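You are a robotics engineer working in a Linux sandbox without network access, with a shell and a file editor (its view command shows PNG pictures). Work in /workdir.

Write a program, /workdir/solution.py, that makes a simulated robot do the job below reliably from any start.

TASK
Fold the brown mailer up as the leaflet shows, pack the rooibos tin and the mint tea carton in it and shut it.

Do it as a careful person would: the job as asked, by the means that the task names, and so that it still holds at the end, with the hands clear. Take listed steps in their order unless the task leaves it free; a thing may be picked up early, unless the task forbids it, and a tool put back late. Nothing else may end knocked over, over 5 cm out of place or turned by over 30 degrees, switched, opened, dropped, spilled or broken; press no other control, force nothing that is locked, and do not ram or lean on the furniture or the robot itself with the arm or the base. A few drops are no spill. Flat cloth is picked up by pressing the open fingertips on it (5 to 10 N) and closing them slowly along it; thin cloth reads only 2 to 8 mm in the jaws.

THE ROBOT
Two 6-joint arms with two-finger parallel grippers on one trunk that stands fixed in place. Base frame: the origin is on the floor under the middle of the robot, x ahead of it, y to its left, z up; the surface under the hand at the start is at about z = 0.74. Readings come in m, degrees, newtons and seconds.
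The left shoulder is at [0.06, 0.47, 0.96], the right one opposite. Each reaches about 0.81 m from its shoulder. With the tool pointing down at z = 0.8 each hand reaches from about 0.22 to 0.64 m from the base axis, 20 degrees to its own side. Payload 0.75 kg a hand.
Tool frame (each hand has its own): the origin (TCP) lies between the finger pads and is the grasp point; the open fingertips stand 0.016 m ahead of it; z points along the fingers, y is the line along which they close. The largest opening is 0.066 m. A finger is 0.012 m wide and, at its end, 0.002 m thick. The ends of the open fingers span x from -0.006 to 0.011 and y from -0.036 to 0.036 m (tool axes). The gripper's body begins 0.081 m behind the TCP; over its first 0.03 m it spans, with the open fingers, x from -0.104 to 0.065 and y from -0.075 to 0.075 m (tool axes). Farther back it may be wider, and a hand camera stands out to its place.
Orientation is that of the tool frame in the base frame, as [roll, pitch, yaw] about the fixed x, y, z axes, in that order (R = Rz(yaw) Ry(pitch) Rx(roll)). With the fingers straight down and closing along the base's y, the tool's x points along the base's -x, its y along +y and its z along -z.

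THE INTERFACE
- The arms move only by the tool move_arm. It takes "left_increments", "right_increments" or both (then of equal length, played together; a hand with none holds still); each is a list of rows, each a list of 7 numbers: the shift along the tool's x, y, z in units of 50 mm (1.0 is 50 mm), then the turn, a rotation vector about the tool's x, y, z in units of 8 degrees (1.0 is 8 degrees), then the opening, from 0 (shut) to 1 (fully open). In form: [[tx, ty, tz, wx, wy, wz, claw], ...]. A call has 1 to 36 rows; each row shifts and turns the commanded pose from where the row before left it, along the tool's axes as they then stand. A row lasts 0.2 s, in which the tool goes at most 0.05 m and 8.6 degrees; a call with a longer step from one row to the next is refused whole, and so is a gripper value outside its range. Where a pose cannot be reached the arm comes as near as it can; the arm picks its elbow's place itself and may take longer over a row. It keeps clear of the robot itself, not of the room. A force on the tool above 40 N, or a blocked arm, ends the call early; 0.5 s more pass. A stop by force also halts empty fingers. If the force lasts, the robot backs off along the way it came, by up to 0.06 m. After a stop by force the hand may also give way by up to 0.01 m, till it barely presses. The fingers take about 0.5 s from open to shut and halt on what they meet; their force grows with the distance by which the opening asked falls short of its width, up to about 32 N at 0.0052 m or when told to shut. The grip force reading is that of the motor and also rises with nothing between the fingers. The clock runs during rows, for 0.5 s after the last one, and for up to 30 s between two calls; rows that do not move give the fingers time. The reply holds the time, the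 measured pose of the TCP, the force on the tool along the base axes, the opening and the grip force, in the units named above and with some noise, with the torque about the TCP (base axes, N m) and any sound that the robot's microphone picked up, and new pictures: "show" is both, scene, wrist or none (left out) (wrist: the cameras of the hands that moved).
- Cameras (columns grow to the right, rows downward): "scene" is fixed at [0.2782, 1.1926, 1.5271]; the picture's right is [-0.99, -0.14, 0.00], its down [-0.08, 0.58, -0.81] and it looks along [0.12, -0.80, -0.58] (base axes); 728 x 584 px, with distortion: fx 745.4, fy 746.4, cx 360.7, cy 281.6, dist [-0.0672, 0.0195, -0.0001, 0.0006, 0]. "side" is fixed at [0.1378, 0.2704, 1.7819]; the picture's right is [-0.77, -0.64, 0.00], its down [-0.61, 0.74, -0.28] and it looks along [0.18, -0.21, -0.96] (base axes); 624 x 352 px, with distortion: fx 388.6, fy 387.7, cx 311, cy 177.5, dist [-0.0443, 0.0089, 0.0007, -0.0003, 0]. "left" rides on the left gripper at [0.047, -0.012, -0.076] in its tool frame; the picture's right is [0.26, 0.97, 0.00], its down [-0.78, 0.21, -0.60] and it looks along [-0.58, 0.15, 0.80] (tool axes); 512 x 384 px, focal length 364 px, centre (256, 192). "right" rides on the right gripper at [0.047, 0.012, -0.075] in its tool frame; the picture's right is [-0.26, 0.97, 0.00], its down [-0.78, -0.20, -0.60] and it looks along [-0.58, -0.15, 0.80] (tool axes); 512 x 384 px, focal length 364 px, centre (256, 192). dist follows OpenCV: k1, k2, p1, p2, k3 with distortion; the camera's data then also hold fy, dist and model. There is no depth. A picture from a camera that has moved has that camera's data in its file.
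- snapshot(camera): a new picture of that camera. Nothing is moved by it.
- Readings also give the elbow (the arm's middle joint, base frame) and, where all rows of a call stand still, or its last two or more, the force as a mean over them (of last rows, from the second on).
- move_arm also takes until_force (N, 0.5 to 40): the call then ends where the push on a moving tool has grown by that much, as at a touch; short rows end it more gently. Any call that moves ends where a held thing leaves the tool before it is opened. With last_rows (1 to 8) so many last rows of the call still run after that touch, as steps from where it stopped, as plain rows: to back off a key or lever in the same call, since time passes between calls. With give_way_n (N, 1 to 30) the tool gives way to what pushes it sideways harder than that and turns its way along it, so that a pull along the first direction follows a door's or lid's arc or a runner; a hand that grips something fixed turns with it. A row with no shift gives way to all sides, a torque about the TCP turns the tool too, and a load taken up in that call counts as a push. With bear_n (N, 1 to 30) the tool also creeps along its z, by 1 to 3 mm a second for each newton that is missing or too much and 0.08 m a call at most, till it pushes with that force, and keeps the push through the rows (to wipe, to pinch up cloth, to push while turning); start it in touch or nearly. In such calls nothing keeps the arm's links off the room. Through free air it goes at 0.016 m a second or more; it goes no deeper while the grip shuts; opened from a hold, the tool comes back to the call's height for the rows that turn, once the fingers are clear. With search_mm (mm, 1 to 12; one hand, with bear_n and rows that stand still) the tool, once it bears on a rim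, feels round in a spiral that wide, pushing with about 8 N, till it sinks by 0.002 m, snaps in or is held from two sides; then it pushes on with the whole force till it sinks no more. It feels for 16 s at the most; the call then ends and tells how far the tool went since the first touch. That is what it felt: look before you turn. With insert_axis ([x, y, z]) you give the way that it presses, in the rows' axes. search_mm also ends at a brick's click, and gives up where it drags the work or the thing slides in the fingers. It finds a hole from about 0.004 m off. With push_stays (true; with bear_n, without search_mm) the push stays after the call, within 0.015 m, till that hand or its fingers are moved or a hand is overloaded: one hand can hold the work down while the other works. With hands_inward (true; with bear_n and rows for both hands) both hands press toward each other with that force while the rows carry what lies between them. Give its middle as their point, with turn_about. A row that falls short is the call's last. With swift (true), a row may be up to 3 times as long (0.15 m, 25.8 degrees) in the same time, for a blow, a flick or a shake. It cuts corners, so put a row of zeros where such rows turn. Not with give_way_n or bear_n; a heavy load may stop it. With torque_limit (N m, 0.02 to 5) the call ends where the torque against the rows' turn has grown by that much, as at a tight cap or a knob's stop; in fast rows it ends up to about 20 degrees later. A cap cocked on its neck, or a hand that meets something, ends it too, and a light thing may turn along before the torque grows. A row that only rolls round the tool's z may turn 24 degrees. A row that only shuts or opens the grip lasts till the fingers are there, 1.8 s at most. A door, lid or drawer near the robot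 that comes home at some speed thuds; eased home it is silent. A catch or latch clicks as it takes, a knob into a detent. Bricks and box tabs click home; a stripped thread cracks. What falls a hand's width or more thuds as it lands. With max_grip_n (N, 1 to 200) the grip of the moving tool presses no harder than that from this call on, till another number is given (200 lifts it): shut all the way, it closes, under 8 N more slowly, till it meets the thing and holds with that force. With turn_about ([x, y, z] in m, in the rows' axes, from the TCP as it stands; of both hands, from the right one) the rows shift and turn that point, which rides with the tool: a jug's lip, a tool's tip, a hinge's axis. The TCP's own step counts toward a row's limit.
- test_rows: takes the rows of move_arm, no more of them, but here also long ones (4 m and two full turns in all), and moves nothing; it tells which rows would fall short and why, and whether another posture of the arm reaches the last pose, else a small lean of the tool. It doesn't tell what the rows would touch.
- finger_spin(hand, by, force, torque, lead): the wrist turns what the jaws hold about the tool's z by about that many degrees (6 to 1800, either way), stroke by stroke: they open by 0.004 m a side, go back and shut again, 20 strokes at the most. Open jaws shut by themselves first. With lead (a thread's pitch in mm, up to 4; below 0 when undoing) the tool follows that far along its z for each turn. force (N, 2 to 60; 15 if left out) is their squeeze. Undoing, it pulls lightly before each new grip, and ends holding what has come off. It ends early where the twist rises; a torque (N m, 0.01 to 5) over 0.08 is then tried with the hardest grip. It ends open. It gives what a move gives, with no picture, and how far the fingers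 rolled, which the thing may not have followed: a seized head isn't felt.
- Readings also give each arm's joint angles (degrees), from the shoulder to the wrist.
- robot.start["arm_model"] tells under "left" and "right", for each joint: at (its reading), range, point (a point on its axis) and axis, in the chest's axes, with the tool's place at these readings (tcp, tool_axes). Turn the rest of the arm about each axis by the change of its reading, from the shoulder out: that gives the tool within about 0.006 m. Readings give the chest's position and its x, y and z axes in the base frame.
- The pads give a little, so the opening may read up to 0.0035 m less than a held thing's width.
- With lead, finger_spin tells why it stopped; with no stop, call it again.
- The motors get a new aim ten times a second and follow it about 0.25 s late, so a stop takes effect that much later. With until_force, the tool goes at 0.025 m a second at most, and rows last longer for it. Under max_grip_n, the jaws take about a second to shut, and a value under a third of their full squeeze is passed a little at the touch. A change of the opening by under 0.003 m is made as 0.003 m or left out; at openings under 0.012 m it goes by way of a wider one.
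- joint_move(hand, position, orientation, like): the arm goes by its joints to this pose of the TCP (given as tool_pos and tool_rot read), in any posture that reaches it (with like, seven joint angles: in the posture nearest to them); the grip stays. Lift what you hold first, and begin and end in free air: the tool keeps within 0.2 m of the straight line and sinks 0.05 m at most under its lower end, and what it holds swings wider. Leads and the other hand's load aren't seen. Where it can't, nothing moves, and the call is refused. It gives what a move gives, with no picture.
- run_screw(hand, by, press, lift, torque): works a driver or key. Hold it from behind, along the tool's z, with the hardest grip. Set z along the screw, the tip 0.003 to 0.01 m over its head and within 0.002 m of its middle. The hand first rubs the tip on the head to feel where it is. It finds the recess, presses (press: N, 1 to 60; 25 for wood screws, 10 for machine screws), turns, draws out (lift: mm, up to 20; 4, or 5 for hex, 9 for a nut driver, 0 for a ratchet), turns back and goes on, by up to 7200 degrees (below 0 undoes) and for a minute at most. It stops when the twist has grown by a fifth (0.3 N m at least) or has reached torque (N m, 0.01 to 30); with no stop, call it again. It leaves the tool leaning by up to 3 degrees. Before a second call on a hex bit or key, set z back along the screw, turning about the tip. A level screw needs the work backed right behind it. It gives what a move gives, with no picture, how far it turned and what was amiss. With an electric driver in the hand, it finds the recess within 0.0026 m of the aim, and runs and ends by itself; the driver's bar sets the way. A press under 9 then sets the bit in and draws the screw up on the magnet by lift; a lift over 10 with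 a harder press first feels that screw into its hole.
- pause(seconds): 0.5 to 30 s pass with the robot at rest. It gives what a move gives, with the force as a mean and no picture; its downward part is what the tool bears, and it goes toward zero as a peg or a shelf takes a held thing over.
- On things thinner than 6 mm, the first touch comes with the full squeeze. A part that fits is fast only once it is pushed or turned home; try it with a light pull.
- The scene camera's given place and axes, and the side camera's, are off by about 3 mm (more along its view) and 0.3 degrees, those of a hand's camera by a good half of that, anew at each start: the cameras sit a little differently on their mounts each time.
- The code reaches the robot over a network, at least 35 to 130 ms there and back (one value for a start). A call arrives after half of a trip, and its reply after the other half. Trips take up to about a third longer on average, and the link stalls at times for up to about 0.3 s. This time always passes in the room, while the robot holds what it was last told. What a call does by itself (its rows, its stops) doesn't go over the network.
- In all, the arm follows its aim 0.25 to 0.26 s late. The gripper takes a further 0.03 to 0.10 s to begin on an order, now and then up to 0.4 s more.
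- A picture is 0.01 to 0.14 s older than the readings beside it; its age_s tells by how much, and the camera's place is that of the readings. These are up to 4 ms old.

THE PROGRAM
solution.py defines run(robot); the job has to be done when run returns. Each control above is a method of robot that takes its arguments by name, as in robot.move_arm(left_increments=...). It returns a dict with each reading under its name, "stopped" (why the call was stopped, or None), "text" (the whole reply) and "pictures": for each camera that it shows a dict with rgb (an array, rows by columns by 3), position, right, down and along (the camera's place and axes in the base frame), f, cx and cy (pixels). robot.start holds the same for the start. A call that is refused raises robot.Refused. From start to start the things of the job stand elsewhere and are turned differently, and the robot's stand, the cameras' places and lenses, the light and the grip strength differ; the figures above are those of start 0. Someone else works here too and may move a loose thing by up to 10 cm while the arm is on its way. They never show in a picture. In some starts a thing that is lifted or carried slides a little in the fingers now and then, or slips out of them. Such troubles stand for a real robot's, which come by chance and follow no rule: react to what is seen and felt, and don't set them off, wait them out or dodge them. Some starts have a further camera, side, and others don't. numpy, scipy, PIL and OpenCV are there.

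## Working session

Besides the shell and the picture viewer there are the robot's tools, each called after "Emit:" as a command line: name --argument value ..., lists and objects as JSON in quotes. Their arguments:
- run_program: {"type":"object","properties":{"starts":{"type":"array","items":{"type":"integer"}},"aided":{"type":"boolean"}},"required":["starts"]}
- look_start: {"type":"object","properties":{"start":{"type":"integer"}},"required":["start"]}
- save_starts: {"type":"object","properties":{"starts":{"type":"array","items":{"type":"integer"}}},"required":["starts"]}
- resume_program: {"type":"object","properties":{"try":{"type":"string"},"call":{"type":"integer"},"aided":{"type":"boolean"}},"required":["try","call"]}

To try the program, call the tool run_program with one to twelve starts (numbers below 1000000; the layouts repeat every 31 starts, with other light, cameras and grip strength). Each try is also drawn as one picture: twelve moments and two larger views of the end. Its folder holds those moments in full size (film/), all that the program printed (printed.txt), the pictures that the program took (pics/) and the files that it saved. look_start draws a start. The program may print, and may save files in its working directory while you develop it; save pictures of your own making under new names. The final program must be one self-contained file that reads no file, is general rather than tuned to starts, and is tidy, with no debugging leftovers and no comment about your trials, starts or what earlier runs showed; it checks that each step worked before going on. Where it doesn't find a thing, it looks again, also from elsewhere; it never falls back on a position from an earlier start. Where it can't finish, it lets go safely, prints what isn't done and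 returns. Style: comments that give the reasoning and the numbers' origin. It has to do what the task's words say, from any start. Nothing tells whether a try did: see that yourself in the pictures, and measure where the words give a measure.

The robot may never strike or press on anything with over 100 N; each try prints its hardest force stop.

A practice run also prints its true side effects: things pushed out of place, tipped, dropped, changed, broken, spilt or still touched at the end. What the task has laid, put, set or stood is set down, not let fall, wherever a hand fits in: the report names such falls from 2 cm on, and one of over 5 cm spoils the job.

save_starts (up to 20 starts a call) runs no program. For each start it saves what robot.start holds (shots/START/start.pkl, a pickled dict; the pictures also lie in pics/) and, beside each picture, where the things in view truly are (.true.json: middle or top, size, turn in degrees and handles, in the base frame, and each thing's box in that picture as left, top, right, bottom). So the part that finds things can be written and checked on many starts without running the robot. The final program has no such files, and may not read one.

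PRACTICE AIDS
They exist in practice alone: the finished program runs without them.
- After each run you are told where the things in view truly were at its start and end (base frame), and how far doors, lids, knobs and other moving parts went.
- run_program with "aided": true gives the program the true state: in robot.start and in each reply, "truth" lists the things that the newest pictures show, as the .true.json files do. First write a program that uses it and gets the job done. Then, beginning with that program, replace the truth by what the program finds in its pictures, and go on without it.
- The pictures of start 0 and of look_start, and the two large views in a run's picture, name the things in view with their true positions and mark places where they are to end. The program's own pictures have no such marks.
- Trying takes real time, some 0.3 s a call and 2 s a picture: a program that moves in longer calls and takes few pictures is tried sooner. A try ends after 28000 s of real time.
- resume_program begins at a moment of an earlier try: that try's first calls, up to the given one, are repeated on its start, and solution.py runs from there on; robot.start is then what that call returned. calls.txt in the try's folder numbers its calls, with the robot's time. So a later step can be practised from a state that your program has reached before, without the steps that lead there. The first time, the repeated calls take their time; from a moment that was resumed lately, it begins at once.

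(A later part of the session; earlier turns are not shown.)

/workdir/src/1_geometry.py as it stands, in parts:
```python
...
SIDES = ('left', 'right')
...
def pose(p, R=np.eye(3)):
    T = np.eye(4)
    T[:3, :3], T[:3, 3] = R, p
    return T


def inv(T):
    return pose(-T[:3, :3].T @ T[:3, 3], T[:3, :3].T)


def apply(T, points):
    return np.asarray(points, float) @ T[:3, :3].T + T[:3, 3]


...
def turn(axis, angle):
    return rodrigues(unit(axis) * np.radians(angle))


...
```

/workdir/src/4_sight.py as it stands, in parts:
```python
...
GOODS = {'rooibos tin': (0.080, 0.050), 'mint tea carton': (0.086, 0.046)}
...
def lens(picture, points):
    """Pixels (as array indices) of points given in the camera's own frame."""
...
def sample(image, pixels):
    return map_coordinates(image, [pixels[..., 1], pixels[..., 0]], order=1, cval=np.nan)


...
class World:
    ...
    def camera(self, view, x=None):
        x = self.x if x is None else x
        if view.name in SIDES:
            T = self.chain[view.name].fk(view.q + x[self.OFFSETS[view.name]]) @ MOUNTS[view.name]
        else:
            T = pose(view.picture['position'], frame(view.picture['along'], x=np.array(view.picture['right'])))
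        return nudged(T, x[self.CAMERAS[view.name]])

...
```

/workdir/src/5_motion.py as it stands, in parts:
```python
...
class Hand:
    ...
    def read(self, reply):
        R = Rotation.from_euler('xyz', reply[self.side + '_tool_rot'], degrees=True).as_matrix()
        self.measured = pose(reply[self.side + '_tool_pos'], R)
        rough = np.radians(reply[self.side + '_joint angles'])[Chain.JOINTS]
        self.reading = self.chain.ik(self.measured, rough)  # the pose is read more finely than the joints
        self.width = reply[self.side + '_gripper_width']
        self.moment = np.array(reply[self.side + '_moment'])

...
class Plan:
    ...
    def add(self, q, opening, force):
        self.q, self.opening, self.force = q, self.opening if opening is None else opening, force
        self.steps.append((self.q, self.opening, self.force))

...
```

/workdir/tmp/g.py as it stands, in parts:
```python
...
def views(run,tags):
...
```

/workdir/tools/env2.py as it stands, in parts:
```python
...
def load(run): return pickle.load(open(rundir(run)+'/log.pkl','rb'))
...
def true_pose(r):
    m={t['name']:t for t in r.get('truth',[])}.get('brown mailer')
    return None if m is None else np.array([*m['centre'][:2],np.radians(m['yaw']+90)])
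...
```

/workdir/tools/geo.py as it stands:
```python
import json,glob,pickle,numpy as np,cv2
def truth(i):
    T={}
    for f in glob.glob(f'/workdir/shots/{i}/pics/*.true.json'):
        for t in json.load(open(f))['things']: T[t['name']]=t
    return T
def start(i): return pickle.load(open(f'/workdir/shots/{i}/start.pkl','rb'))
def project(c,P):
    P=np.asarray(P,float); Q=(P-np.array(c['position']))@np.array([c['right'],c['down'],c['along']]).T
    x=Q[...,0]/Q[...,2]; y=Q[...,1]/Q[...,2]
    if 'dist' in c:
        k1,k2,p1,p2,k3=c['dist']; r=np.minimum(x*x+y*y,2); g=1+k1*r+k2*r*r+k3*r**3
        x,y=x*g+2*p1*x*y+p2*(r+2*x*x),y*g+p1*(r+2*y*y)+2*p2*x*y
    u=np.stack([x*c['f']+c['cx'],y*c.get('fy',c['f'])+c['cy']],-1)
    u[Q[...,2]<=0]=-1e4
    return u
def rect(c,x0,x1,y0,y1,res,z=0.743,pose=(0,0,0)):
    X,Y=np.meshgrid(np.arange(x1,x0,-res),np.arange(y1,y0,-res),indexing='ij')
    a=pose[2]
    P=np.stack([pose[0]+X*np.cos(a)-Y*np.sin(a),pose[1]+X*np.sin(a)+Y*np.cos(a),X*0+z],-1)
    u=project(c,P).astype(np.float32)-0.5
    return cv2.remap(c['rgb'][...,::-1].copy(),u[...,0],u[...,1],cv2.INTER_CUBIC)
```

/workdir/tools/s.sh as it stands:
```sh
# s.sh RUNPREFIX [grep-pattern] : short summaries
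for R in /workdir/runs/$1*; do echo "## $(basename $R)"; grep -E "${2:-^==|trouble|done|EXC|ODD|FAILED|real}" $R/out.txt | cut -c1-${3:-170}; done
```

View /workdir/tmp/v.png

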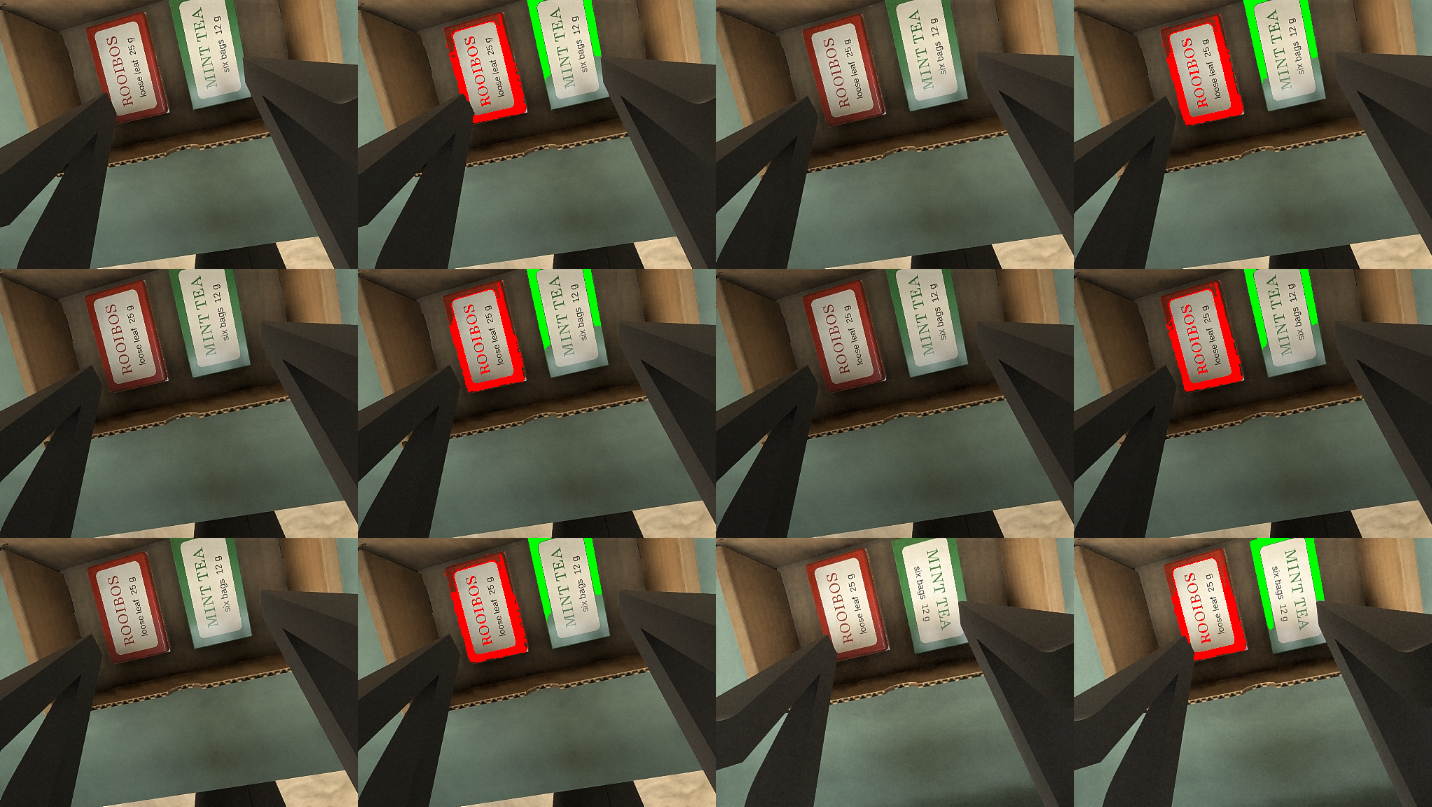

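```bash
cd /workdir && cat tools/env2.py | head -60; cat > tmp/col.py <<'EOF'
exec(open('/workdir/tmp/g.py').read().split("if __name__")[0])
import sys
for R in sorted(sum((glob.glob(f'/workdir/runs/{a}*') for a in sys.argv[2:]),[])):
    run=R.split('/')[-1]; seen=set()
    for l,W,v,T in views(run,sys.argv[1].split(',')):
        logs=np.log(cv2.GaussianBlur(v.picture['rgb'].astype(np.float32),(0,0),0.7)+4)
        col=cv2.GaussianBlur(np.dstack([logs[...,0]-logs[...,1],logs[...,2]-logs[...,1]]),(0,0),1.0)
        tint=[lk['tints'] for ll in load(run) for lk in ll.get('looks',[])][-1].get(v.name)
        col=col-tint
        for n in GOODS:
            if n not in T or (n,v.name,l['tag'].split('<')[0]) in seen: continue
            c=np.array(T[n]['centre'])
            if v.name in SIDES and np.linalg.norm(W.camera(v)[:2,3]-c[:2])>.15: continue
            seen.add((n,v.name,l['tag'].split('<')[0]))
            P=pose(c+[0,0,.009],turn(Z,T[n]['yaw']))
            pts=np.array([(x,y,0) for x in np.linspace(-.025,.025,25) for y in np.linspace(-.011,.011,11)])
            px=lens(v.picture,apply(inv(W.camera(v))@P,pts))
            r,b,li=(sample(a,px) for a in (col[...,0],col[...,1],v.light))
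            ok=~np.isnan(li)
            if ok.sum()<50: continue
            k=li[ok]>np.percentile(li[ok],50)
            print(run,l['n'],v.name,n[:4],'label r %.2f b %.2f L %.0f'%(np.median(r[ok][k]),np.median(b[ok][k]),np.exp(np.median(li[ok][k]))),' table L %.0f card L %.0f'%(np.exp(np.median(v.light[v.table])),np.exp(np.median(v.light[v.card]))), 'card r %.2f b %.2f (95%%: %.2f)'%(*np.median(col[v.card],0),np.percentile(col[v.card][:,1],95)))
EOF
python3 tmp/col.py look_in,locate 087 2>&1 | head -80
```

```text
import sys,glob,pickle,time; sys.path.insert(0,'/workdir/tools')
for f in sorted(glob.glob('/workdir/src/[1-8]_*.py')): exec(compile(open(f).read(),f,'exec'))
from geo import truth,start
np.set_printoptions(precision=3,suppress=True,linewidth=200)
def load(run): return pickle.load(open(rundir(run)+'/log.pkl','rb'))
def mkviews(W,r,tints,names=None):
    return [View(n,p,tints,*((W.chain[n].ik(read_pose(r,n),np.radians(r[n+'_joint angles'])[Chain.JOINTS]),r[n+'_gripper_width']) if n in SIDES else ())) for n,p in r['pictures'].items() if names is None or n in names]
TRUE={'front wall':'front','back wall':'back','lid':'lid','lid flap':'tuck','tuck flap':'tuck'}
for _s in SIDES: TRUE.update({f'{_s} front ear':_s+' front ear',f'{_s} back ear':_s+' back ear',f'{_s} lid wing':_s+' wing',f'{_s} outer wall':_s+' outer',f'{_s} wall top':_s+' top',f'{_s} inner wall':_s+' inner'})
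def true_angles(r): return {TRUE[t['name'][13:]]:t['now'] for t in r.get('truth',[]) if 'now' in t and t['name'][13:] in TRUE}
def true_pose(r):
    m={t['name']:t for t in r.get('truth',[])}.get('brown mailer')
    return None if m is None else np.array([*m['centre'][:2],np.radians(m['yaw']+90)])
def overlay(W,v,zoom=1.,x=None,gamma=.8):
    im=cv2.resize((255*(v.picture['rgb'][...,::-1]/255.)**gamma).astype(np.uint8),None,fx=zoom,fy=zoom,interpolation=cv2.INTER_CUBIC)
    P,k,u,n=W.edges(v,W.x if x is None else x); e,ok=v.find_edges(u,n,3)
    for p,g in zip(u,ok&(abs(e)<1.3)): cv2.circle(im,tuple(np.int32(((p+.5)*zoom-.5)*8)),8,(0,255,0) if g else (0,0,255),-1,cv2.LINE_AA,3)
    return im
def sheet(ims,cols=3,path='/workdir/tmp/v.png'):
    h,w=ims[0].shape[:2]; ims=[cv2.resize(i,(w,h),interpolation=cv2.INTER_AREA) for i in ims]; ims+=[ims[0]*0]*(-len(ims)%cols); cv2.imwrite(path,np.vstack([np.hstack(ims[i:i+cols]) for i in range(0,len(ims),cols)]))
def rundir(run): return sorted(glob.glob(f'/workdir/runs/{run}*'))[0]
def startno(run): return int(rundir(run).split('start')[1].split('_')[0])
def picfile(run,L,n,name):
    F=sorted(glob.glob(rundir(run)+f'/pics/*_{name}.png'),key=lambda f:int(f.split('/')[-1].split('_')[0])); N=[l['n'] for l in L if name in l['r']['pictures']]
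    return F[N.index(n)-len(N)] if n else F[0]
def pic(run,L,n,name):
    p=dict([l for l in L if l['n']==n][0]['r']['pictures'][name]); p['rgb']=cv2.imread(picfile(run,L,n,name))[...,::-1].copy(); return p
def getlook(run,n,k=0,L=None):
    """world (state before), views, look record"""
    L=L or load(run); l=[l for l in L if l['n']>=n and 'looks' in l][0]; lk=l['looks'][k]
    W=World(start(startno(run)%31)); W.x,W.P=lk['before'][0].copy(),lk['before'][1].copy()
    if 'clear' in lk: W.clear=np.unpackbits(lk['clear'])[:W.clear.size].reshape(W.clear.shape)>0
    V=[View(name,pic(run,L,m,name),dict(lk['tints']),q,w) for name,q,w,m in lk['views']]
    A={}
    for e in L:
        if l['n']-len(V)<e['n']<=l['n']: A.update(true_angles(e['r']))
    lk['true']=A; lk['n']=l['n']; return W,V,lk
numpy/_core/fromnumeric.py:3860: RuntimeWarning: Mean of empty slice.
  return _methods._mean(a, axis=axis, dtype=dtype,
numpy/_core/_methods.py:144: RuntimeWarning: invalid value encountered in divide
  ret = ret.dtype.type(ret / rcount)
numpy/_core/_methods.py:136: RuntimeWarning: invalid value encountered in divide
  ret = um.true_divide(
087_start11 28 right mint label r 0.17 b 0.03 L 205  table L 119 card L 133 card r 0.29 b -0.16 (95%: -0.13)
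087_start11 274 left rooi label r 0.17 b 0.04 L 181  table L 99 card L 61 card r 0.58 b -0.08 (95%: -0.08)
087_start11 283 left rooi label r 0.16 b 0.07 L 180  table L 97 card L 76 card r 0.35 b -0.19 (95%: -0.09)
087_start11 299 right rooi label r 0.17 b 0.06 L 204  table L 110 card L 69 card r 0.35 b -0.19 (95%: -0.09)
087_start11 299 right mint label r 0.17 b 0.04 L 226  table L 110 card L 69 card r 0.35 b -0.19 (95%: -0.09)
087_start13 28 left rooi label r 0.15 b 0.08 L 251  table L 142 card L 157 card r 0.28 b -0.14 (95%: -0.12)
087_start13 43 right mint label r 0.14 b 0.06 L 247  table L 149 card L 156 card r 0.29 b -0.16 (95%: -0.12)
087_start13 253 left rooi label r 0.18 b 0.04 L 224  table L 122 card L 93 card r 0.34 b -0.19 (95%: -0.12)
087_start13 269 right rooi label r 0.16 b 0.04 L 237  table L 120 card L 80 card r 0.33 b -0.20 (95%: -0.10)
087_start13 269 right mint label r 0.15 b 0.05 L 246  table L 120 card L 80 card r 0.33 b -0.20 (95%: -0.10)
087_start14 28 right mint label r 0.18 b 0.02 L 189  table L 118 card L 55 card r 0.37 b -0.32 (95%: -0.08)
087_start15 28 left rooi label r 0.17 b 0.06 L 211  table L 109 card L 119 card r 0.31 b -0.16 (95%: -0.12)
087_start15 260 left rooi label r 0.19 b 0.02 L 181  table L 102 card L 74 card r 0.35 b -0.19 (95%: -0.14)
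Traceback (most recent call last):
  File "/workdir/tmp/col.py", line 22, in <module>
    print(run,l['n'],v.name,n[:4],'label r %.2f b %.2f L %.0f'%(np.median(r[ok][k]),np.median(b[ok][k]),np.exp(np.median(li[ok][k]))),' table L %.0f card L %.0f'%(np.exp(np.median(v.light[v.table])),np.exp(np.median(v.light[v.card]))), 'card r %.2f b %.2f (95%%: %.2f)'%(*np.median(col[v.card],0),np.percentile(col[v.card][:,1],95)))
                                                                                                                                                                                                                                                                                                         ~~~~~~~~~~~~~^^^^^^^^^^^^^^^^^^^^^
IndexError: index -1 is out of bounds for axis 0 with size 0
```

```bash
cd /workdir && cat src/6_fold.py
```

```text
# ---------------------------------------------------------------------------------------------------
# Folding the tray
#
# A crease springs back to about 0.6 of the angle that it was held at, so a wall has to be bent to nearly
# 150 degrees to stand upright. A crease is also stiff beside the mailer's weight (2.2 N m a radian for
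# each metre of its length), so one hand holds the floor down while the other one folds.
# ---------------------------------------------------------------------------------------------------

# Where the mailer lies for each step. Flat, it just fits between the table's edge and the leaflet. The front
# wall and its ears need room for a hand between them and the robot, while the other hand still reaches the
# lid. The lid is shut with a hand behind the back wall, which has to be in reach.
FOR_BACK, FOR_FRONT, FOR_EARS, FOR_TRAY = on_table(0.31, 0), on_table(0.45, 0, -2), on_table(0.405, 0), on_table(0.37, 0)
WALL_STIFFNESS = 0.42  # N m a radian


def lid_angle(bot):
    """The lid's angle from upright."""
    return bot.world.angle('back') - 90 + bot.world.angle('lid')


def on_floor(x, y, R):
    return at([x, y, THICK], R, TIP)


HOLD = on_floor(-0.012, 0.02, tilt(0, 0, 180))


def placed(bot, goal, slack):
    """Whether the mailer lies at the goal: within 6 mm ahead, 8 mm aside and 2.5 degrees, times the slack."""
    T = bot.world.mailer()
    return max(*abs(T - goal)[:2, 3] / [0.006, 0.008], gap(T, goal)[1] / 2.5) < slack


def way_to(hand, goal):
    """The motion that takes the mailer to the goal, and a little more, since the fingers creep on the card."""
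    way = sided(hand.side, inv(hand.world.mailer()) @ goal)
    return between(np.eye(4), way, 1 + min(0.25, 0.02 / np.linalg.norm(way[:3, 3])))


def drag(bot, goal):
    """The hands press on the mailer with 9 N each. Slide it to the goal, against a friction of 0.4."""
    moves, plans = [(hand.plan().end, way_to(hand, goal)) for hand in bot.hands], []
    n = int(max(max(d / 0.01, a / 3) for d, a in (gap(T, way @ T) for T, way in moves))) + 1
    for hand, (T, way) in zip(bot.hands, moves):
        path = [between(np.eye(4), way, (k + 1) / n) @ T for k in range(n)]
        plans.append(hand.plan().line(*path, push=9 * (0.4 * unit((way @ T - T)[:3, 3]) - Z)).relax().by(z=0.03))
    bot.run(*plans)
    bot.world.expect_mailer(goal, 0.005)


def sliding_grip(hand, goal):
    """Where the hand presses to slide the mailer to the goal.

    On the flat blank it tries the outer wall and then the back ear, since the blank may lie far aside or
    with a corner at the robot's plate. Once a wall is up it goes farther out, clear of the ears.
    """
    flat = hand.angle('back') < 10
    for x, y in ((0, 0.13), (0.02, 0.2), (0.085, 0.12), (0.15, 0.07)) if flat else ((0, 0.2), (0.015, 0.2)):
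        T = on_floor(x, y, tilt(-90, 15 if flat else 8, -90))
        with suppress(Trouble):
            plan = hand.plan().swing(shifted(T, z=0.07), OPEN).line(T, way_to(hand, goal) @ T)
            if hand.bot.clearance([plan], alone=True) > 0.012:
                return T
    raise Trouble(f'the {hand.side} hand cannot get at the mailer')


def slide(bot, goal):
    """Press on both side flaps and slide the mailer until it lies at the goal."""
    for slack in (1, 1, 1, 1.2, 1.4, 1.6, 1.8):
        clear_table(bot)
        if placed(bot, goal, slack):
            return
        before = bot.world.mailer()
        bot.run(*(hand.plan().swing(shifted(sliding_grip(hand, goal), z=0.07), OPEN).stay(2) for hand in bot.hands))
        bot.look()
        if gap(before, bot.world.mailer())[0] < 0.02:  # else it has been moved meanwhile
            bot.run(*(hand.plan().press(sliding_grip(hand, goal), 9) for hand in bot.hands))
            drag(bot, goal)
        bot.watch()
    raise Trouble('the mailer does not slide into place')


def come(hand, T, opening):
    """From the side to just over a place on the mailer's floor, passing over the walls."""
    return hand.plan().swing(shifted(T, y=0.1, z=0.1), opening).line(shifted(T, z=0.085), shifted(T, z=0.03))


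def leave(hand):
    return hand.plan().relax().by(z=0.075).by(y=0.1, z=0.025).retire()


def hold(hand, T, force):
    """Press with both open fingertips. If only one bears, the torque shows it, and the hand is rolled level."""
    hand.plan().press(T, force).run()
    for _ in range(2):
        torque = hand.measured[:3, 0] @ hand.moment
        if abs(torque) < 0.4:
            break
        plan = hand.plan()
        plan.line(plan.end @ pose(TIP, turn(X, sign(hand.side) * torque / 0.8)) @ pose(-TIP)).stay(1).run()


def pry_pose(x, y, z, finger):
    """The outer finger's inner face at a point. The hand leans so that its other finger clears the card."""
    return at([x, y, z], tilt(-90, 8, 90 - 90 * finger), pad(finger))


def pry(hand, x, y, finger, radius, top):
    """Lift the cut edge at (x, y) of a flap that lies flat, so that it stays up by some 15 mm.

    No finger fits under flat card. But a finger that is pushed against the edge with 7 N grips it by
    friction and takes it up along its arc. A finger that is 1 mm too high would ride over the edge, so the
    hand first feels for the table, and then slides in on it to feel for the edge.
    """
    plan = hand.plan().line(pry_pose(x, y + 0.006, 0.006, finger), opening=OPEN, push=NO_FORCE, step=0.006)
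    plan.line(pry_pose(x, y + 0.006, 0, finger), push=-9 * Z, step=0.006).stay(1).run()
    z = min(apply(hand.now, pad(finger))[2], 0)
    plan = hand.plan().line(pry_pose(x, y + 0.006, z, finger), push=-5 * Z)
    plan.line(pry_pose(x, y - 0.004, z, finger), push=-5 * Z - 8 * Y, step=0.003).stay(2).run()
    T = pry_pose(x, apply(hand.now, pad(finger))[1] - 0.001, z, finger)
    plan = hand.plan().line(T, push=-Z - 7 * Y)
    for angle in (1, 4, *range(9, top + 1, 6)):
        c, s = cs(angle)
        plan.line(shifted(T, y=radius * (c - 1), z=radius * s), push=-7 * (c * Y + s * Z) + 1.5 * (c * Z - s * Y))
    plan.stay(10).by(y=0.012, push=NO_FORCE).by(y=0.023).run()


def lid_grip(angle, opening, y=0.079, slant=25, pitch=0, height=0.084, off=0.0):
    """From the side, the lower finger behind the lid's corner just above the back wall.

    slant turns the hand in the lid's plane, and pitch turns it out of that plane, away from the table.
    """
    M = panel('lid', back=angle)
    up, out, normal = M[:3, :3].T
    (cg, sg), (cp, sp) = cs(slant), cs(pitch)
    R = frame(-cp * (cg * out + sg * up) - sp * normal, y=cp * normal - sp * out)
    return at(apply(M, [WALL + height, y, -THICK / 2 - off]), R, pad(-1, opening))


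def check_grip(hand, least, most, what):
    if not least < hand.width < most:
        raise Trouble(f'the {hand.side} hand has not got hold of {what} (opening {hand.width * 1e3:.1f} mm)')


def grasp_lid(hand):
    """Take the standing lid by its faces. The lower finger keeps its place while the jaws close."""
    angle = hand.angle('back')
    T = lid_grip(angle, 0.04, off=0.012)
    plan = hand.plan().swing(backed(T, 0.08), 0.04).line(T, step=0.015)
    for opening in (0.03, 0.02, 0.012):
        plan.line(lid_grip(angle, opening, off=opening / 2 - 0.006), opening=opening)
    plan.line(lid_grip(angle, THICK), opening=0).stay(2).run()
    check_grip(hand, 0.0008, 0.006, 'the lid')


# The finger's way under the lid as the back wall rises: angle, opening, y, slant, pitch, height.
UNDER_LID = np.array([(0, 0.066, 0.102, 0, 35, 0.086), (15, 0.066, 0.087, 15, 33, 0.084),
                      (30, 0.05, 0.08, 22, 24, 0.084), (45, 0.03, 0.079, 25, 14, 0.084),
                      (60, 0.016, 0.079, 25, 6, 0.084), (80, 0.014, 0.079, 25, 0, 0.084)])


def lift_wing(hand):
    """Pry up a wing of the flat lid: it opens a way under the lid's corner."""
    T = on_floor(0.165, 0.03, tilt(-60, 20, 90))
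    hand.bot.run(hand.plan().swing(pry_pose(0.186, WING_EDGE + 0.005, 0.03, 1), OPEN),
                 hand.other.plan().swing(shifted(T, z=0.05), 0))
    hand.other.plan().press(T, 20).run()
    pry(hand, 0.186, WING_EDGE, 1, WING_EDGE - WING, 52)
    hand.bot.run(hand.plan().by(-0.04, 0.04, 0.05), hand.other.plan().relax().by(-0.02, 0.02, 0.06))


def lift_back(hand):
    """Go under the lid's corner, raise the back wall with it, and shut the jaws on it."""
    way = lambda angle: [np.interp(angle, UNDER_LID[:, 0], column) for column in UNDER_LID.T]
    first = max(hand.angle('back') - 8, 0)
    if first:
        T = lid_grip(*way(first))
        plan = hand.plan().swing(shifted(T, y=0.07, z=0.04), OPEN).line(shifted(T, y=0.06, z=0.01)).line(T, step=0.008)
    else:
        T = lid_grip(0, OPEN, 0.165, 0, 35, 0.095, -0.008)
        plan = hand.plan().swing(shifted(T, -0.02, 0.03, 0.08), OPEN).line(T, step=0.015)
        plan.line(lid_grip(0, OPEN, 0.125, 0, 35, 0.09, -0.005), lid_grip(0, OPEN, 0.102, 0, 35, 0.086, -0.005), step=0.008)
    for angle in np.arange(first + 3, 82, 3):
        push = panel('back', back=angle)[:3, 2] * np.interp(angle, [0, 20, 40, 80], [0, 1.8, 1.8, 3.5])
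        plan.line(lid_grip(*way(angle)), opening=way(angle)[1], push=push, step=0.008)
    plan.line(lid_grip(84, 0.014), push=back_force(84) * X).line(lid_grip(84, THICK), opening=0).stay(2).run()
    check_grip(hand, 0.0008, 0.006, 'the lid')


def back_force(angle):
    """The force on the lid that bends the back wall. Past upright, a push down the wall is added that
    makes the whole force vertical, so that the mailer needs no other hold and does not slide."""
    c, s = cs(angle)
    across = WALL_STIFFNESS * np.radians(0.45 * angle) / 0.084
    return across * np.array([-s, 0, c]) - min(12, across * s / max(-c, 1e-3)) * np.array([c, 0, s])


def back_wall(hand):
    bot, holder = hand.bot, hand.other
    slide(bot, FOR_BACK)
    if hand.angle('back') < 12 and hand.angle('wing') < 18:
        lift_wing(hand)
        bot.watch({hand.hinge('wing'): 28})
        if hand.angle('wing') < 18:
            raise Trouble('the wing has not come up')
    T = on_floor(-0.01, 0, tilt(0, 0, 180))
    come(holder, T, OPEN).press(T, 20).run()
    if hand.angle('back') < 60:
        lift_back(hand)
    else:
        grasp_lid(hand)
    grip = lambda a: lid_grip(a, THICK, slant=np.interp(a, [110, 146], [25, 28]),
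                              pitch=np.interp(a, [110, 130, 146], [0, -8, -18]))
    hand.plan().line(grip(86), push=back_force(86)).run()
    holder.plan().relax().by(z=0.03).by(-0.01, 0.22, 0.05).retire().run()
    plan = hand.plan()
    for angle in (*range(90, 131, 5), 134, 138, 142, 145, 147):
        plan.line(grip(angle), push=back_force(angle))
    plan.stay(90)  # the crease yields for some 15 s
    for angle in range(140, 89, -10):
        plan.line(grip(angle), push=back_force(angle) * max(0.3, (angle - 88) / 58))
    plan.relax().stay(2, 0.04).back(0.08).run()


def shelf(angle):
    """The lower open finger under the front wall, 48 mm from its crease."""
    R = turn(X, -np.interp(angle, [40, 100], [0, 20])) @ tilt(0, np.interp(angle, [20, 100], [54, 50]), 90)
    return at(apply(panel('front', front=angle), [-WALL - 0.048, 0.07, -THICK / 2]), R, pad(-np.sign(R[0, 1])))


def before_front(hand, angle):
    T = shifted(shelf(angle), x=-0.026)
    return hand.plan().swing(shifted(T, 0.01, 0.03, 0.06), OPEN).line(T)


def push_front(hand, angles, wait):
    """Push the front wall over through the angles, wait, let it spring back and take the hand away."""
    def force(angle):
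        c, s = cs(angle)
        across = WALL_STIFFNESS * np.radians(max(0.45 * angle, 15)) / 0.048
        return across * (np.array([s, 0, c]) + np.interp(angle, [70, 125], [0, 0.35]) * np.array([c, 0, -s]))

    plan, holding, rest = hand.plan(), hand.other.plan(), 0.6 * angles[-1]
    for angle in angles:
        plan.line(shelf(angle), push=force(angle))
        # Past upright the push itself bears down on the mailer, and the hold can ease off.
        holding.line(holding.end, push=-np.interp(angle, [115, 135], [20, 13]) * Z)
        holding.stay(len(plan.steps) - len(holding.steps))
    plan.stay(wait)
    for share in (0.8, 0.6, 0.4, 0.2, 0, -0.2):
        angle = rest + share * (angles[-1] - rest)
        plan.line(shelf(angle), push=force(angle) * max(share, 0))
    hand.bot.run(plan.by(x=-0.015, z=0.02).by(y=0.04, z=0.06), holding)
    leave(hand.other).run()


def lift_front(hand):
    """The front wall is too stiff to pry. So the other hand tips the whole mailer back by its lid, which
    lifts the front edge by 25 mm, and sets that edge down on a finger."""
    bot, holder = hand.bot, hand.other
    slide(bot, FOR_FRONT)
    before_front(hand, 6).run()
    grasp_lid(holder)
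    holder.plan().line(*(lid_grip(a, THICK) for a in np.linspace(hand.angle('back'), 63, 6)[1:])).stay(1).run()
    hand.plan().line(shelf(6), step=0.008).run()
    holder.plan().line(*(lid_grip(a, THICK) for a in (66, 69, 72, 76, 80))).stay(2, 0.04).back(0.09).retire().run()
    T = on_floor(-0.008, 0.042, tilt(0, 4, 180))
    come(holder, T, OPEN).press(T, 20).run()
    push_front(hand, range(14, 79, 8), 5)


def front_wall(hand):
    bot, holder = hand.bot, hand.other
    slide(bot, FOR_FRONT)
    # The hold is as far back as it can be, since the wall comes over to within 10 mm of the middle.
    T, first = on_floor(0.0355, 0.042, tilt(0, 18.5, 180)), max(hand.angle('front') - 16, 8)
    come(holder, T, OPEN).press(T, 20).run()
    before_front(hand, first).line(shelf(first), step=0.008).run()
    push_front(hand, [*np.arange(first, 125, 8), 130, 135, 139, 143], 90)


def pinch(plan, place, inside):
    """Squeeze a flap flat against its wall for 3 s, which leaves it at about 98 degrees, and let go.

    place(inside, opening) is the pose with the pushing finger so far inside the wall (both in mm).
    """
    for t in np.linspace(1, 0, 8)[1:]:
        plan.line(place(inside * t, 50 * t), opening=0.05 * t)
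    plan.stay(15).run()
    return plan.hand.plan().line(place(36, 60), opening=0.06, step=0.002)


# The way of the finger that sweeps an ear in, and the hand's slope: out from the ear's crease, inside the
# wall, height (mm), degrees. It starts low and far out; else the wall tips and the ear jams on the side flap.
EAR_SWEEP = [(43, -3, 15, 40), (41, 13, 16, 40), (32, 27, 19, 37), (18, 37, 28, 30), (2, 40, 36, 24), (-14, 38, 37, 23)]


def fold_ear(hand, wall):
    """One finger sweeps the ear round while the other passes behind the wall; then they pinch both."""
    def place(out, inside, z, slope, opening=50):
        lean = z / np.tan(np.radians(np.interp(out, [18, 41], [89, hand.angle(wall)])))
        x = WALL + (lean - inside + opening / 2) / 1e3
        return at([x if wall == 'back' else -x, EAR + out / 1e3, z / 1e3],
                  tilt(-90, 90 - (slope if wall == 'back' else 40), -90), TIP)

    # Overbending the wall has bent the ear back; the finger comes in 22 degrees behind it.
    c, s = cs(min(hand.angle(wall + ' ear'), -10) - 22)
    entry, (out, inside, z, slope) = place(48 * c, 48 * s, 15, 40), EAR_SWEEP[-1]
    plan = hand.plan().swing(shifted(entry, y=0.051, z=0.035), 0.05).line(shifted(entry, y=0.031, z=0.005), entry, step=0.015)
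    plan.line(*(place(*p) for p in EAR_SWEEP), step=0.006)
    plan = pinch(plan, lambda inside, opening: place(out, inside, z, slope, opening), inside)
    plan.line(place(10, 36, z, slope, 60), place(70, 36, z + 10, slope + 8, 60), step=0.015).run()


def ears(hand):
    slide(hand.bot, FOR_EARS)
    come(hand.other, HOLD, OPEN).run()
    hold(hand.other, HOLD, 24)
    for wall in ('front', 'back'):
        if hand.angle(wall + ' ear') < 80:
            fold_ear(hand, wall)
    hand.bot.run(hand.plan().retire(), leave(hand.other))


# Shut fingertips under the side flap's free edge: angle of the outer wall, and of the inner wall to it.
UNDER_SIDE = np.array([(0, 20, -100), (15, 33, -100), (30, 43, -105)])
# Then they push it up and over: the same two angles, distance from the free edge (mm), the hand's lean.
RAISE_SIDE = np.array([(30, 43, 20, 52), (48, 47, 28, 60), (68, 47, 37, 70), (88, 47, 45, 78), (91, 70, 48, 80)])
# The fingers' sides press the ridge down on the ears' edges, which bends the upper of its two creases; left
# to itself, the lower one would take all the bend. Place (mm) and force (N), each inward and down.
RIDGE = [(83, 71.5, 3, 6), (82, 71, 6, 10), (80, 70, 7, 13)]
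# The open jaws come over the side. While the outer finger stands the outer wall up, the inner one keeps the
# inner wall just above the ears, which it would drag along; then it rolls that wall in. Rows hold the inner
# finger's y and z (mm), the hand's lean, pitch and yaw, and the opening (mm).
CAGE = np.array([(134, 98, 28, 14, 22, 66), (90, 92, 26, 16, 15, 66), (72, 77, 27, 19, 5, 58), (52, 75, 22, 25, 0, 56),
                 (56, 61, 17, 31, 0, 49), (57, 47, 15, 35, 0, 46), (69, 37, 10, 38, 0, 32)])
# After a roll that has not caught, the inner wall lies level, and the jaws come in lower.
CAGE_AGAIN = np.vstack([(112, 77, 26, 15, 16, 66), (86, 74, 27, 16, 12, 62), CAGE[2:]])
# The angles of the outer wall, its top and the inner wall: as they spring back after the ridge has been
# creased, as they do after a roll that has not caught, and with the tabs in their slots.
STOOD, ROLLED, CAUGHT = (53, 42, 19), (55, 45, 65), (90, 78, 101)


def under_side(outer, bend, yaw):
    c, s = cs(max(outer + bend, 65))
    edge = apply(panel('inner', outer=outer, top=bend / 3, inner=bend * 2 / 3), [-0.005, INNER_EDGE, 0])
    R = turn(X, -45) @ tilt(0, 0, yaw)
    return at(edge + 0.0052 * np.array([0, s, -c]) - 0.017 * np.array([0, c, s]), R, TIP)


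def raise_side(outer, bend, distance, lean):
    R, (c, s) = tilt(-90, lean, -90), cs(max(outer + bend, 110 - lean))
    edge = apply(panel('inner', outer=outer, top=bend / 4, inner=bend * 3 / 4), [-0.01, INNER_EDGE, 0])
    normal = np.array([0, s, -c])
    off = THICK / 2 + TIP_HALF_WIDTH * abs(normal @ R[:, 0])
    return at(edge - distance / 1e3 * np.array([0, c, s]) + off * normal, R, TIP)


def cage(y, z, lean, pitch, yaw, opening):
    R = turn(X, -lean) @ tilt(0, pitch, 180 + yaw)
    return at([0.03, y / 1e3, z / 1e3], R, pad(1, opening / 1e3))


def side_angles(hand, *angles):
    return dict(zip(map(hand.hinge, ('outer', 'top', 'inner')), angles))


def side_lift(hand):
    """The height of the side flap's free edge."""
    return apply(hand.world.panels()[hand.hinge('inner')], [0, sign(hand.side) * INNER_EDGE, 0])[2] - TABLE


def stand_side(hand):
    """Pry the side flap up, stand the outer wall against the ears and crease the ridge over them."""
    for _ in range(3):
        if side_lift(hand) > 0.012:
            break
        hand.plan().swing(pry_pose(-0.012, INNER_EDGE + 0.005, 0.03, -1), OPEN).run()
        pry(hand, -0.012, INNER_EDGE, -1, INNER_EDGE - TOP, 57)
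        hand.bot.look(side_angles(hand, 0, 2, 14), cameras=[hand.side])
    if side_lift(hand) < 0.012:
        raise Trouble('the side flap has not come up')
    T = under_side(*UNDER_SIDE[0])
    plan = hand.plan().swing(shifted(T, y=0.04, z=0.05), 0)
    plan.line(shifted(T, y=0.025, z=0.004), shifted(T, y=0.008), T, step=0.008)
    plan.line(*(under_side(*blend(UNDER_SIDE, t)) for t in quarters(0, 2)), step=0.008)
    for t in quarters(0, 4):
        plan.line(raise_side(*blend(RAISE_SIDE, t)), opening=0.062 if t > 1 else 0, step=0.008)
    for y, z, inward, down in RIDGE:
        plan.line(at([-0.01, y / 1e3, z / 1e3], tilt(-90, 80, -90), TIP + TIP_HALF_WIDTH * X),
                  push=-inward * Y - down * Z).stay(6)
    plan.stay(15).relax().by(y=0.01, z=0.02, step=0.012).by(y=0.04, z=0.015, step=0.012).by(y=0.045, step=0.012)
    plan.retire().stay(2).run()
    hand.bot.look(side_angles(hand, *STOOD), cameras=[hand.side, 'scene'])
    if hand.angle('outer') < 35 or hand.angle('top') < 25:
        raise Trouble('the outer wall has not stayed up')


def follow_cage(plan, way):
    for t in quarters(0, len(way) - 1):
        key = blend(way, t)
        plan.line(cage(*key), opening=key[-1] / 1e3, step=0.008)
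    return plan


def roll_side(hand):
    """Roll the inner wall down inside the ears and click its two tabs into the floor's slots."""
    way = CAGE if hand.angle('top') + hand.angle('inner') < 90 else CAGE_AGAIN
    T = cage(*way[0])
    plan = follow_cage(hand.plan().swing(shifted(T, y=0.03, z=0.01), OPEN).line(T, step=0.01), way)
    clicks = plan.line(cage(76, 35, 2, 38, 0, 30)).stay(6, 0).run()
    # Rolling the pinch shears the three layers (9 mm). The tabs mostly stand on the floor and keep them from
    # closing; a roll outward lifts the inner wall and frees them. The jaws may have shut higher than planned.
    height = max(apply(hand.now, TIP)[2] * 1e3 - 1, 33)
    shut = lambda lean: cage(90, height, lean, 38, 0, 9)
    for lean in range(3, 14, 2):
        clicks += hand.plan().line(shut(lean)).stay(2).run()
        if hand.width < 0.0125:
            break
    clicks += hand.plan().line(shut(3), spin=3).line(shut(3), push=-7 * Z).run()
    if hand.width < 0.0125 and height < 50:
        # The holder makes room. A roll inward drives the inner wall down, and each of its tabs clicks.
        hand.other.plan().relax().by(y=0.005, z=0.02).by(y=0.025, z=0.06).by(y=0.09, z=0.03).run()
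        for lean in range(-3, -22, -3):
            clicks += hand.plan().line(shut(lean)).stay(2).run()
            if clicks >= 2:
                break
        hand.plan().line(shut(lean - 9), spin=3).stay(2).run()
    if clicks:
        hand.plan().relax().stay(4, 0.035).back(0.06).by(y=0.06, z=0.035).run()
    else:  # the side will spring open, and would hook a hand that went straight out
        plan = hand.plan().relax().line(cage(76, 35, 2, 38, 0, 30), opening=0.03, spin=3)
        follow_cage(plan, CAGE_AGAIN[::-1]).by(y=0.04, z=0.02).run()
        raise Trouble('the tabs have not clicked')


def square_tray(bot):
    """Take a tray that has strayed by its front wall and draw it back, unless the lid leans over that wall."""
    for slack in (1.2, 1.5, 2):
        if placed(bot, FOR_TRAY, slack) or lid_angle(bot) > 15:
            return
        hand = bot.left if bot.world.mailer()[1, 3] > 0 else bot.right
        T = at([-WALL - 0.042 * cs(hand.angle('front'))[0], 0.025, 0.042], tilt(0, 0, -90), TIP)
        way_in = shifted(T, y=0.12, z=0.09), shifted(T, z=0.08), shifted(T, z=0.03)
        hand.plan().swing(way_in[0], 0.04).line(*way_in[1:]).line(T, step=0.01).stay(5, 0).run()
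        check_grip(hand, 0.0008, 0.006, 'the front wall')
        bot.world.expect_mailer(FOR_TRAY, 0.005)
        hand.plan().line(shifted(T, z=0.002), step=0.01, spin=3).line(T).stay(2).stay(3, 0.03).line(*way_in[::-1]).run()
        bot.watch()


def side_wall(hand):
    bot = hand.bot
    if max(abs(h.angle('outer')) for h in bot.hands) < 15:
        slide(bot, FOR_TRAY)
    else:
        clear_table(bot)
        square_tray(bot)
    T = on_floor(-0.005, 0.042, tilt(-90, 14, 180))
    come(hand.other, T, 0).press(T, 20).run()
    if hand.angle('outer') < 35 or hand.angle('top') < 25:
        stand_side(hand)
    roll_side(hand)


def side_caught(hand):
    """Only the tabs can keep the side rolled up once the hands are off it. From then on it is rigid."""
    caught = hand.angle('outer') > 82 and hand.angle('top') + hand.angle('inner') > 160
    if caught:
        rigid = {**side_angles(hand, *CAUGHT), hand.hinge('front ear'): 90, hand.hinge('back ear'): 90}
        if hand.other.hinge('outer') in hand.bot.locked:
            rigid.update(front=90, back=90)
        hand.world.expect(rigid, 0.5)
        hand.bot.locked.update(rigid)
    return caught
```

```bash
cd /workdir && sh tools/s.sh 087_start14 "" 230 | head -70; cat tools/f.py
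```

```text
## 087_start14
== find the mailer from #0 t=0
== raise the back wall from #26 t=31
  look FAILED le+ri+sc mis 0.90 1s box(310 0 0) err(-18 112 30)
  look FAILED le+ri+sc mis 0.90 2s box(310 0 0) err(-18 112 30)
  look FAILED le+ri+sc mis 0.90 3s box(310 0 0) err(-18 112 30) front=-0/2 back=-0/-4 lid=-0/-1 tuck=0/-0 Lfear=-0/0 Lbear=0 Lwing=-0 Louter=-0 Ltop=-0 Linner=-0/0 Rfear=0/0 Rbear=-0/1 Rwing=-0/-4 Router=0/-4 Rtop=0/1 Rinner=0/-0
  look FAILED le+ri+sc mis 0.90 4s box(310 0 0) err(-18 112 30) front=-0/2 back=-0/-4 lid=-0/-1 tuck=0/-0 Lfear=-0/0 Lbear=0 Lwing=-0 Louter=-0 Ltop=-0 Linner=-0/0 Rfear=0/0 Rbear=-0/1 Rwing=-0/-4 Router=0/-4 Rtop=0/1 Rinner=0/-0
trouble: the mailer is not seen as expected
  look FAILED le+ri+sc mis 0.90 2s box(310 0 0) err(3 108 29) front=-0/58 back=86/11 Lbear=-15 Lwing=3 Rfear=0/51 Rbear=-15/11 Rwing=-0/-21 Router=0/6
  look FAILED le+ri+sc mis 0.90 3s box(310 0 0) err(3 108 29) front=-0/58 back=86/11 Lbear=-15 Lwing=3 Rfear=0/51 Rbear=-15/11 Rwing=-0/-21 Router=0/6
  look FAILED le+ri+sc mis 0.90 3s box(310 0 0) err(3 108 29) front=-0/58 back=86/11 lid=-0/-3 tuck=0/-0 Lfear=-0/0 Lbear=-15 Lwing=3 Louter=-0 Ltop=-0 Linner=-0/0 Rfear=0/51 Rbear=-15/11 Rwing=-0/-21 Router=0/6 Rtop=0/-0 Rinner=0
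  look FAILED le+ri+sc mis 0.90 4s box(310 0 0) err(3 108 29) front=-0/58 back=86/11 lid=-0/-3 tuck=0/-0 Lfear=-0/0 Lbear=-15 Lwing=3 Louter=-0 Ltop=-0 Linner=-0/0 Rfear=0/51 Rbear=-15/11 Rwing=-0/-21 Router=0/6 Rtop=0/-0 Rinner=0
trouble: the mailer is not seen as expected
  look FAILED le+ri+sc mis 0.90 1s box(310 0 0) err(4 105 28) front=-0/60 back=86/7 Lbear=-15 Lwing=3 Rfear=0/51 Rbear=-15/10 Rwing=-0/-20 Router=0/6
  look FAILED le+ri+sc mis 0.90 3s box(310 0 0) err(4 105 28) front=-0/60 back=86/7 Lbear=-15 Lwing=3 Rfear=0/51 Rbear=-15/10 Rwing=-0/-20 Router=0/6
  look FAILED le+ri+sc mis 0.90 2s box(310 0 0) err(4 105 28) front=-0/60 back=86/7 lid=-0/-3 tuck=0/-0 Lfear=-0 Lbear=-15 Lwing=3 Louter=-0 Ltop=-0/0 Linner=-0/0 Rfear=0/51 Rbear=-15/10 Rwing=-0/-20 Router=0/6 Rtop=0/-1 Rinner=0/
  look FAILED le+ri+sc mis 0.90 4s box(310 0 0) err(4 105 28) front=-0/60 back=86/7 lid=-0/-3 tuck=0/-0 Lfear=-0 Lbear=-15 Lwing=3 Louter=-0 Ltop=-0/0 Linner=-0/0 Rfear=0/51 Rbear=-15/10 Rwing=-0/-20 Router=0/6 Rtop=0/-1 Rinner=0/
trouble: the mailer is not seen as expected
  look FAILED le+ri+sc mis 0.90 2s box(310 0 0) err(2 105 28) front=-0/61 back=86/4 Lbear=-15 Lwing=3 Rfear=0/48 Rbear=-15/8 Rwing=-0/-20
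  look FAILED le+ri+sc mis 0.90 3s box(310 0 0) err(2 105 28) front=-0/61 back=86/4 Lbear=-15 Lwing=3 Rfear=0/48 Rbear=-15/8 Rwing=-0/-20
  look FAILED le+ri+sc mis 0.90 3s box(310 0 0) err(2 105 28) front=-0/61 back=86/4 lid=-0/-2 tuck=0/-0 Lfear=-0 Lbear=-15 Lwing=3 Louter=-0 Ltop=-0/0 Linner=-0/0 Rfear=0/48 Rbear=-15/8 Rwing=-0/-20 Router=0/1 Rtop=0/-1 Rinner=0/-
  look FAILED le+ri+sc mis 0.90 4s box(310 0 0) err(2 105 28) front=-0/61 back=86/4 lid=-0/-2 tuck=0/-0 Lfear=-0 Lbear=-15 Lwing=3 Louter=-0 Ltop=-0/0 Linner=-0/0 Rfear=0/48 Rbear=-15/8 Rwing=-0/-20 Router=0/1 Rtop=0/-1 Rinner=0/-
trouble: the mailer is not seen as expected
not done, with all that follows it: raise the back wall (the hands do not get clear, or the mailer is not seen)
real 08:53:40 200
import pickle,sys,glob
L=pickle.load(open(sorted(glob.glob(f'/workdir/runs/{sys.argv[1]}*'))[0]+'/log.pkl','rb'))
for l in L:
    r=l['r']
    if int(sys.argv[2])<=l['n']<=int(sys.argv[3]) and 'clock' in r: print(l['n'],r['clock'],*[f"{s[0]} {[round(v*1e3) for v in r[s+'_tool_pos']]} F{[round(v) for v in r[s+'_contact_force']]} M{r[s+'_moment']}" for s in ('left','right') if len(sys.argv)<5 or s[0] in sys.argv[4]],(r['stopped'] or '')[:60])
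```

```bash
cd /workdir && cat > tmp/mp.py <<'EOF'
exec(open('/workdir/tools/env2.py').read())
L=load(sys.argv[1])
for l in L:
    if int(sys.argv[2])<=l['n']<=int(sys.argv[3]):
        r=l['r']; tp=true_pose(r)
        g={t['name'][:4]:(np.round(np.array(t['centre'])*1e3).astype(int).tolist(),round(t['yaw'])) for t in r.get('truth',[]) if t['name'] in GOODS}
        print(l['n'],l['control'][:5],l['tag'][:40],r.get('clock',''),'model',np.round([*l['x'][36:38]*1e3,np.degrees(l['x'][38])]),'' if tp is None else np.round([*tp[:2]*1e3,np.degrees(tp[2])]),g if len(sys.argv)>4 else '',(r.get('stopped') or '')[:50])
EOF
python3 tmp/mp.py 087_start14 20 70; python3 tools/f.py 087_start14 40 56; ls runs/087_start14 runs/087_start14/film
```

```text
20 snaps survey  model [299.  38. -31.] [298.  42. -31.]  
21 snaps survey  model [299.  38. -31.] [298.  42. -31.]  
22 snaps survey  model [299.  38. -31.] [298.  42. -31.]  
23 move_ watch 31.0 model [299.  38. -31.] [298.  42. -31.]  
24 snaps look<watch  model [299.  38. -31.] [298.  42. -31.]  
25 snaps look<watch  model [299.  38. -31.] [298.  42. -31.]  
26 snaps look<watch  model [299.  38. -31.] [298.  42. -31.]  
27 move_ locate<park 40.5 model [299.  38. -32.] [298.  42. -31.]  
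28 snaps locate<park  model [299.  38. -32.] [298.  42. -31.]  
29 move_ locate<take 42.5 model [299.  38. -32.] [298.  42. -31.]  
30 snaps locate<take  model [299.  38. -32.] [298.  42. -31.]  
31 move_ take<move 45.2 model [299.  38. -32.] [298.  42. -31.]  
32 move_ take<move 47.2 model [299.  38. -32.] [298.  42. -31.]  
33 move_ carry<move 52.5 model [299.  38. -32.] [298.  42. -31.]  
34 move_ carry<set_down 54.1 model [299.  38. -32.] [298.  42. -31.]  
35 move_ set_down<move 55.9 model [299.  38. -32.] [298.  42. -31.]  
36 move_ set_down<move 56.9 model [299.  38. -32.] [298.  42. -31.]  
37 move_ park<clear_table 58.2 model [299.  38. -32.] [298.  42. -31.]  
38 move_ watch<clear_table 62.6 model [299.  38. -32.] [298.  42. -31.]  
39 snaps look<watch  model [299.  38. -32.] [298.  42. -31.]  
40 snaps look<watch  model [299.  38. -32.] [298.  42. -31.]  
41 snaps look<watch  model [299.  38. -32.] [298.  42. -31.]  
42 move_ slide<back_wall 66.6 model [299.  38. -32.] [298.  42. -31.]  
43 snaps look<slide  model [299.  38. -32.] [298.  42. -31.]  
44 snaps look<slide  model [299.  38. -32.] [298.  42. -31.]  
45 snaps look<slide  model [299.  38. -32.] [298.  42. -31.]  
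46 move_ slide<back_wall 70.8 model [299.  38. -32.] [298.  42. -31.]  
47 move_ drag<slide 75.1 model [299.  38. -32.] [307.  -2.   7.]  
48 move_ watch<slide 77.5 model [310.   0.   0.] [ 328. -112.  -30.]  
49 snaps look<watch  model [310.   0.   0.] [ 328. -112.  -30.]  
50 snaps look<watch  model [310.   0.   0.] [ 328. -112.  -30.]  
51 snaps look<watch  model [310.   0.   0.] [ 328. -112.  -30.]  
52 move_ withdraw 89.0 model [310.   0.   0.] [ 329. -113.  -30.]  
53 move_ withdraw 91.0 model [310.   0.   0.] [ 329. -113.  -30.]  
54 move_ withdraw 92.9 model [310.   0.   0.] [ 308. -109.  -29.]  
55 move_ watch 94.5 model [310.   0.   0.] [ 307. -108.  -29.]  
56 snaps look<watch  model [310.   0.   0.] [ 307. -108.  -29.]  
57 snaps look<watch  model [310.   0.   0.] [ 307. -108.  -29.]  
58 snaps look<watch  model [310.   0.   0.] [ 307. -108.  -29.]  
59 move_ withdraw 106.6 model [310.   0.   0.] [ 307. -107.  -28.]  
60 move_ withdraw 108.5 model [310.   0.   0.] [ 306. -107.  -28.]  
61 move_ withdraw 110.5 model [310.   0.   0.] [ 306. -106.  -28.]  
62 move_ watch 112.1 model [310.   0.   0.] [ 306. -105.  -28.]  
63 snaps look<watch  model [310.   0.   0.] [ 306. -105.  -28.]  
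64 snaps look<watch  model [310.   0.   0.] [ 306. -105.  -28.]  
65 snaps look<watch  model [310.   0.   0.] [ 306. -105.  -28.]  
66 move_ withdraw 123.7 model [310.   0.   0.] [ 306. -105.  -28.]  
67 move_ withdraw 125.6 model [310.   0.   0.] [ 306. -105.  -28.]  
68 move_ withdraw 127.6 model [310.   0.   0.] [ 308. -105.  -28.]  
69 move_ watch 129.2 model [310.   0.   0.] [ 308. -105.  -28.]  
70 snaps look<watch  model [310.   0.   0.] [ 308. -105.  -28.]  
42 66.6 l [368, 159, 828] F[-10, 7, 1] M[-0.19, -0.22, 0.11] r [305, -100, 830] F[-4, -9, 4] M[-0.22, 0.2, -0.06] 
46 70.8 l [367, 159, 758] F[2, 0, 12] M[0.21, 0.3, -0.01] r [306, -102, 761] F[4, 5, 13] M[0.13, 0.39, -0.17] 
47 75.1 l [296, 128, 787] F[-1, 0, -7] M[-0.25, -0.17, 0.07] r [414, -109, 788] F[-2, -2, -7] M[0.17, -0.22, -0.08] 
48 77.5 l [305, 255, 857] F[8, -6, -6] M[0.05, -0.32, 0.08] r [343, -253, 879] F[35, -1, 9] M[-0.02, -0.1, -0.5] 
52 89.0 l [304, 256, 857] F[5, -3, -4] M[0.02, -0.2, 0.01] r [342, -255, 878] F[28, -5, 8] M[-0.03, -0.26, -0.59] 
53 91.0 l [305, 255, 859] F[-1, 1, -6] M[-0.02, -0.04, 0.08] r [342, -255, 878] F[27, -5, 8] M[0.05, -0.27, -0.58] 
54 92.9 l [306, 255, 859] F[1, 0, -6] M[-0.04, 0.0, 0.05] r [306, -249, 852] F[24, -8, 15] M[0.02, -0.65, -0.67] 
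55 94.5 l [305, 255, 855] F[1, 0, 5] M[0.05, 0.27, -0.14] r [305, -248, 853] F[15, -7, 4] M[-0.04, -0.51, -0.48] 
runs/087_start14:
calls.txt
film
film.png
log.pkl
out.txt
pics
printed.txt
solution.py

runs/087_start14/film:
00_0s.png
01_9s.png
02_25s.png
03_31s.png
04_47s.png
05_58s.png
06_75s.png
07_89s.png
08_95s.png
09_112s.png
10_130s.png
11_145s.png
```

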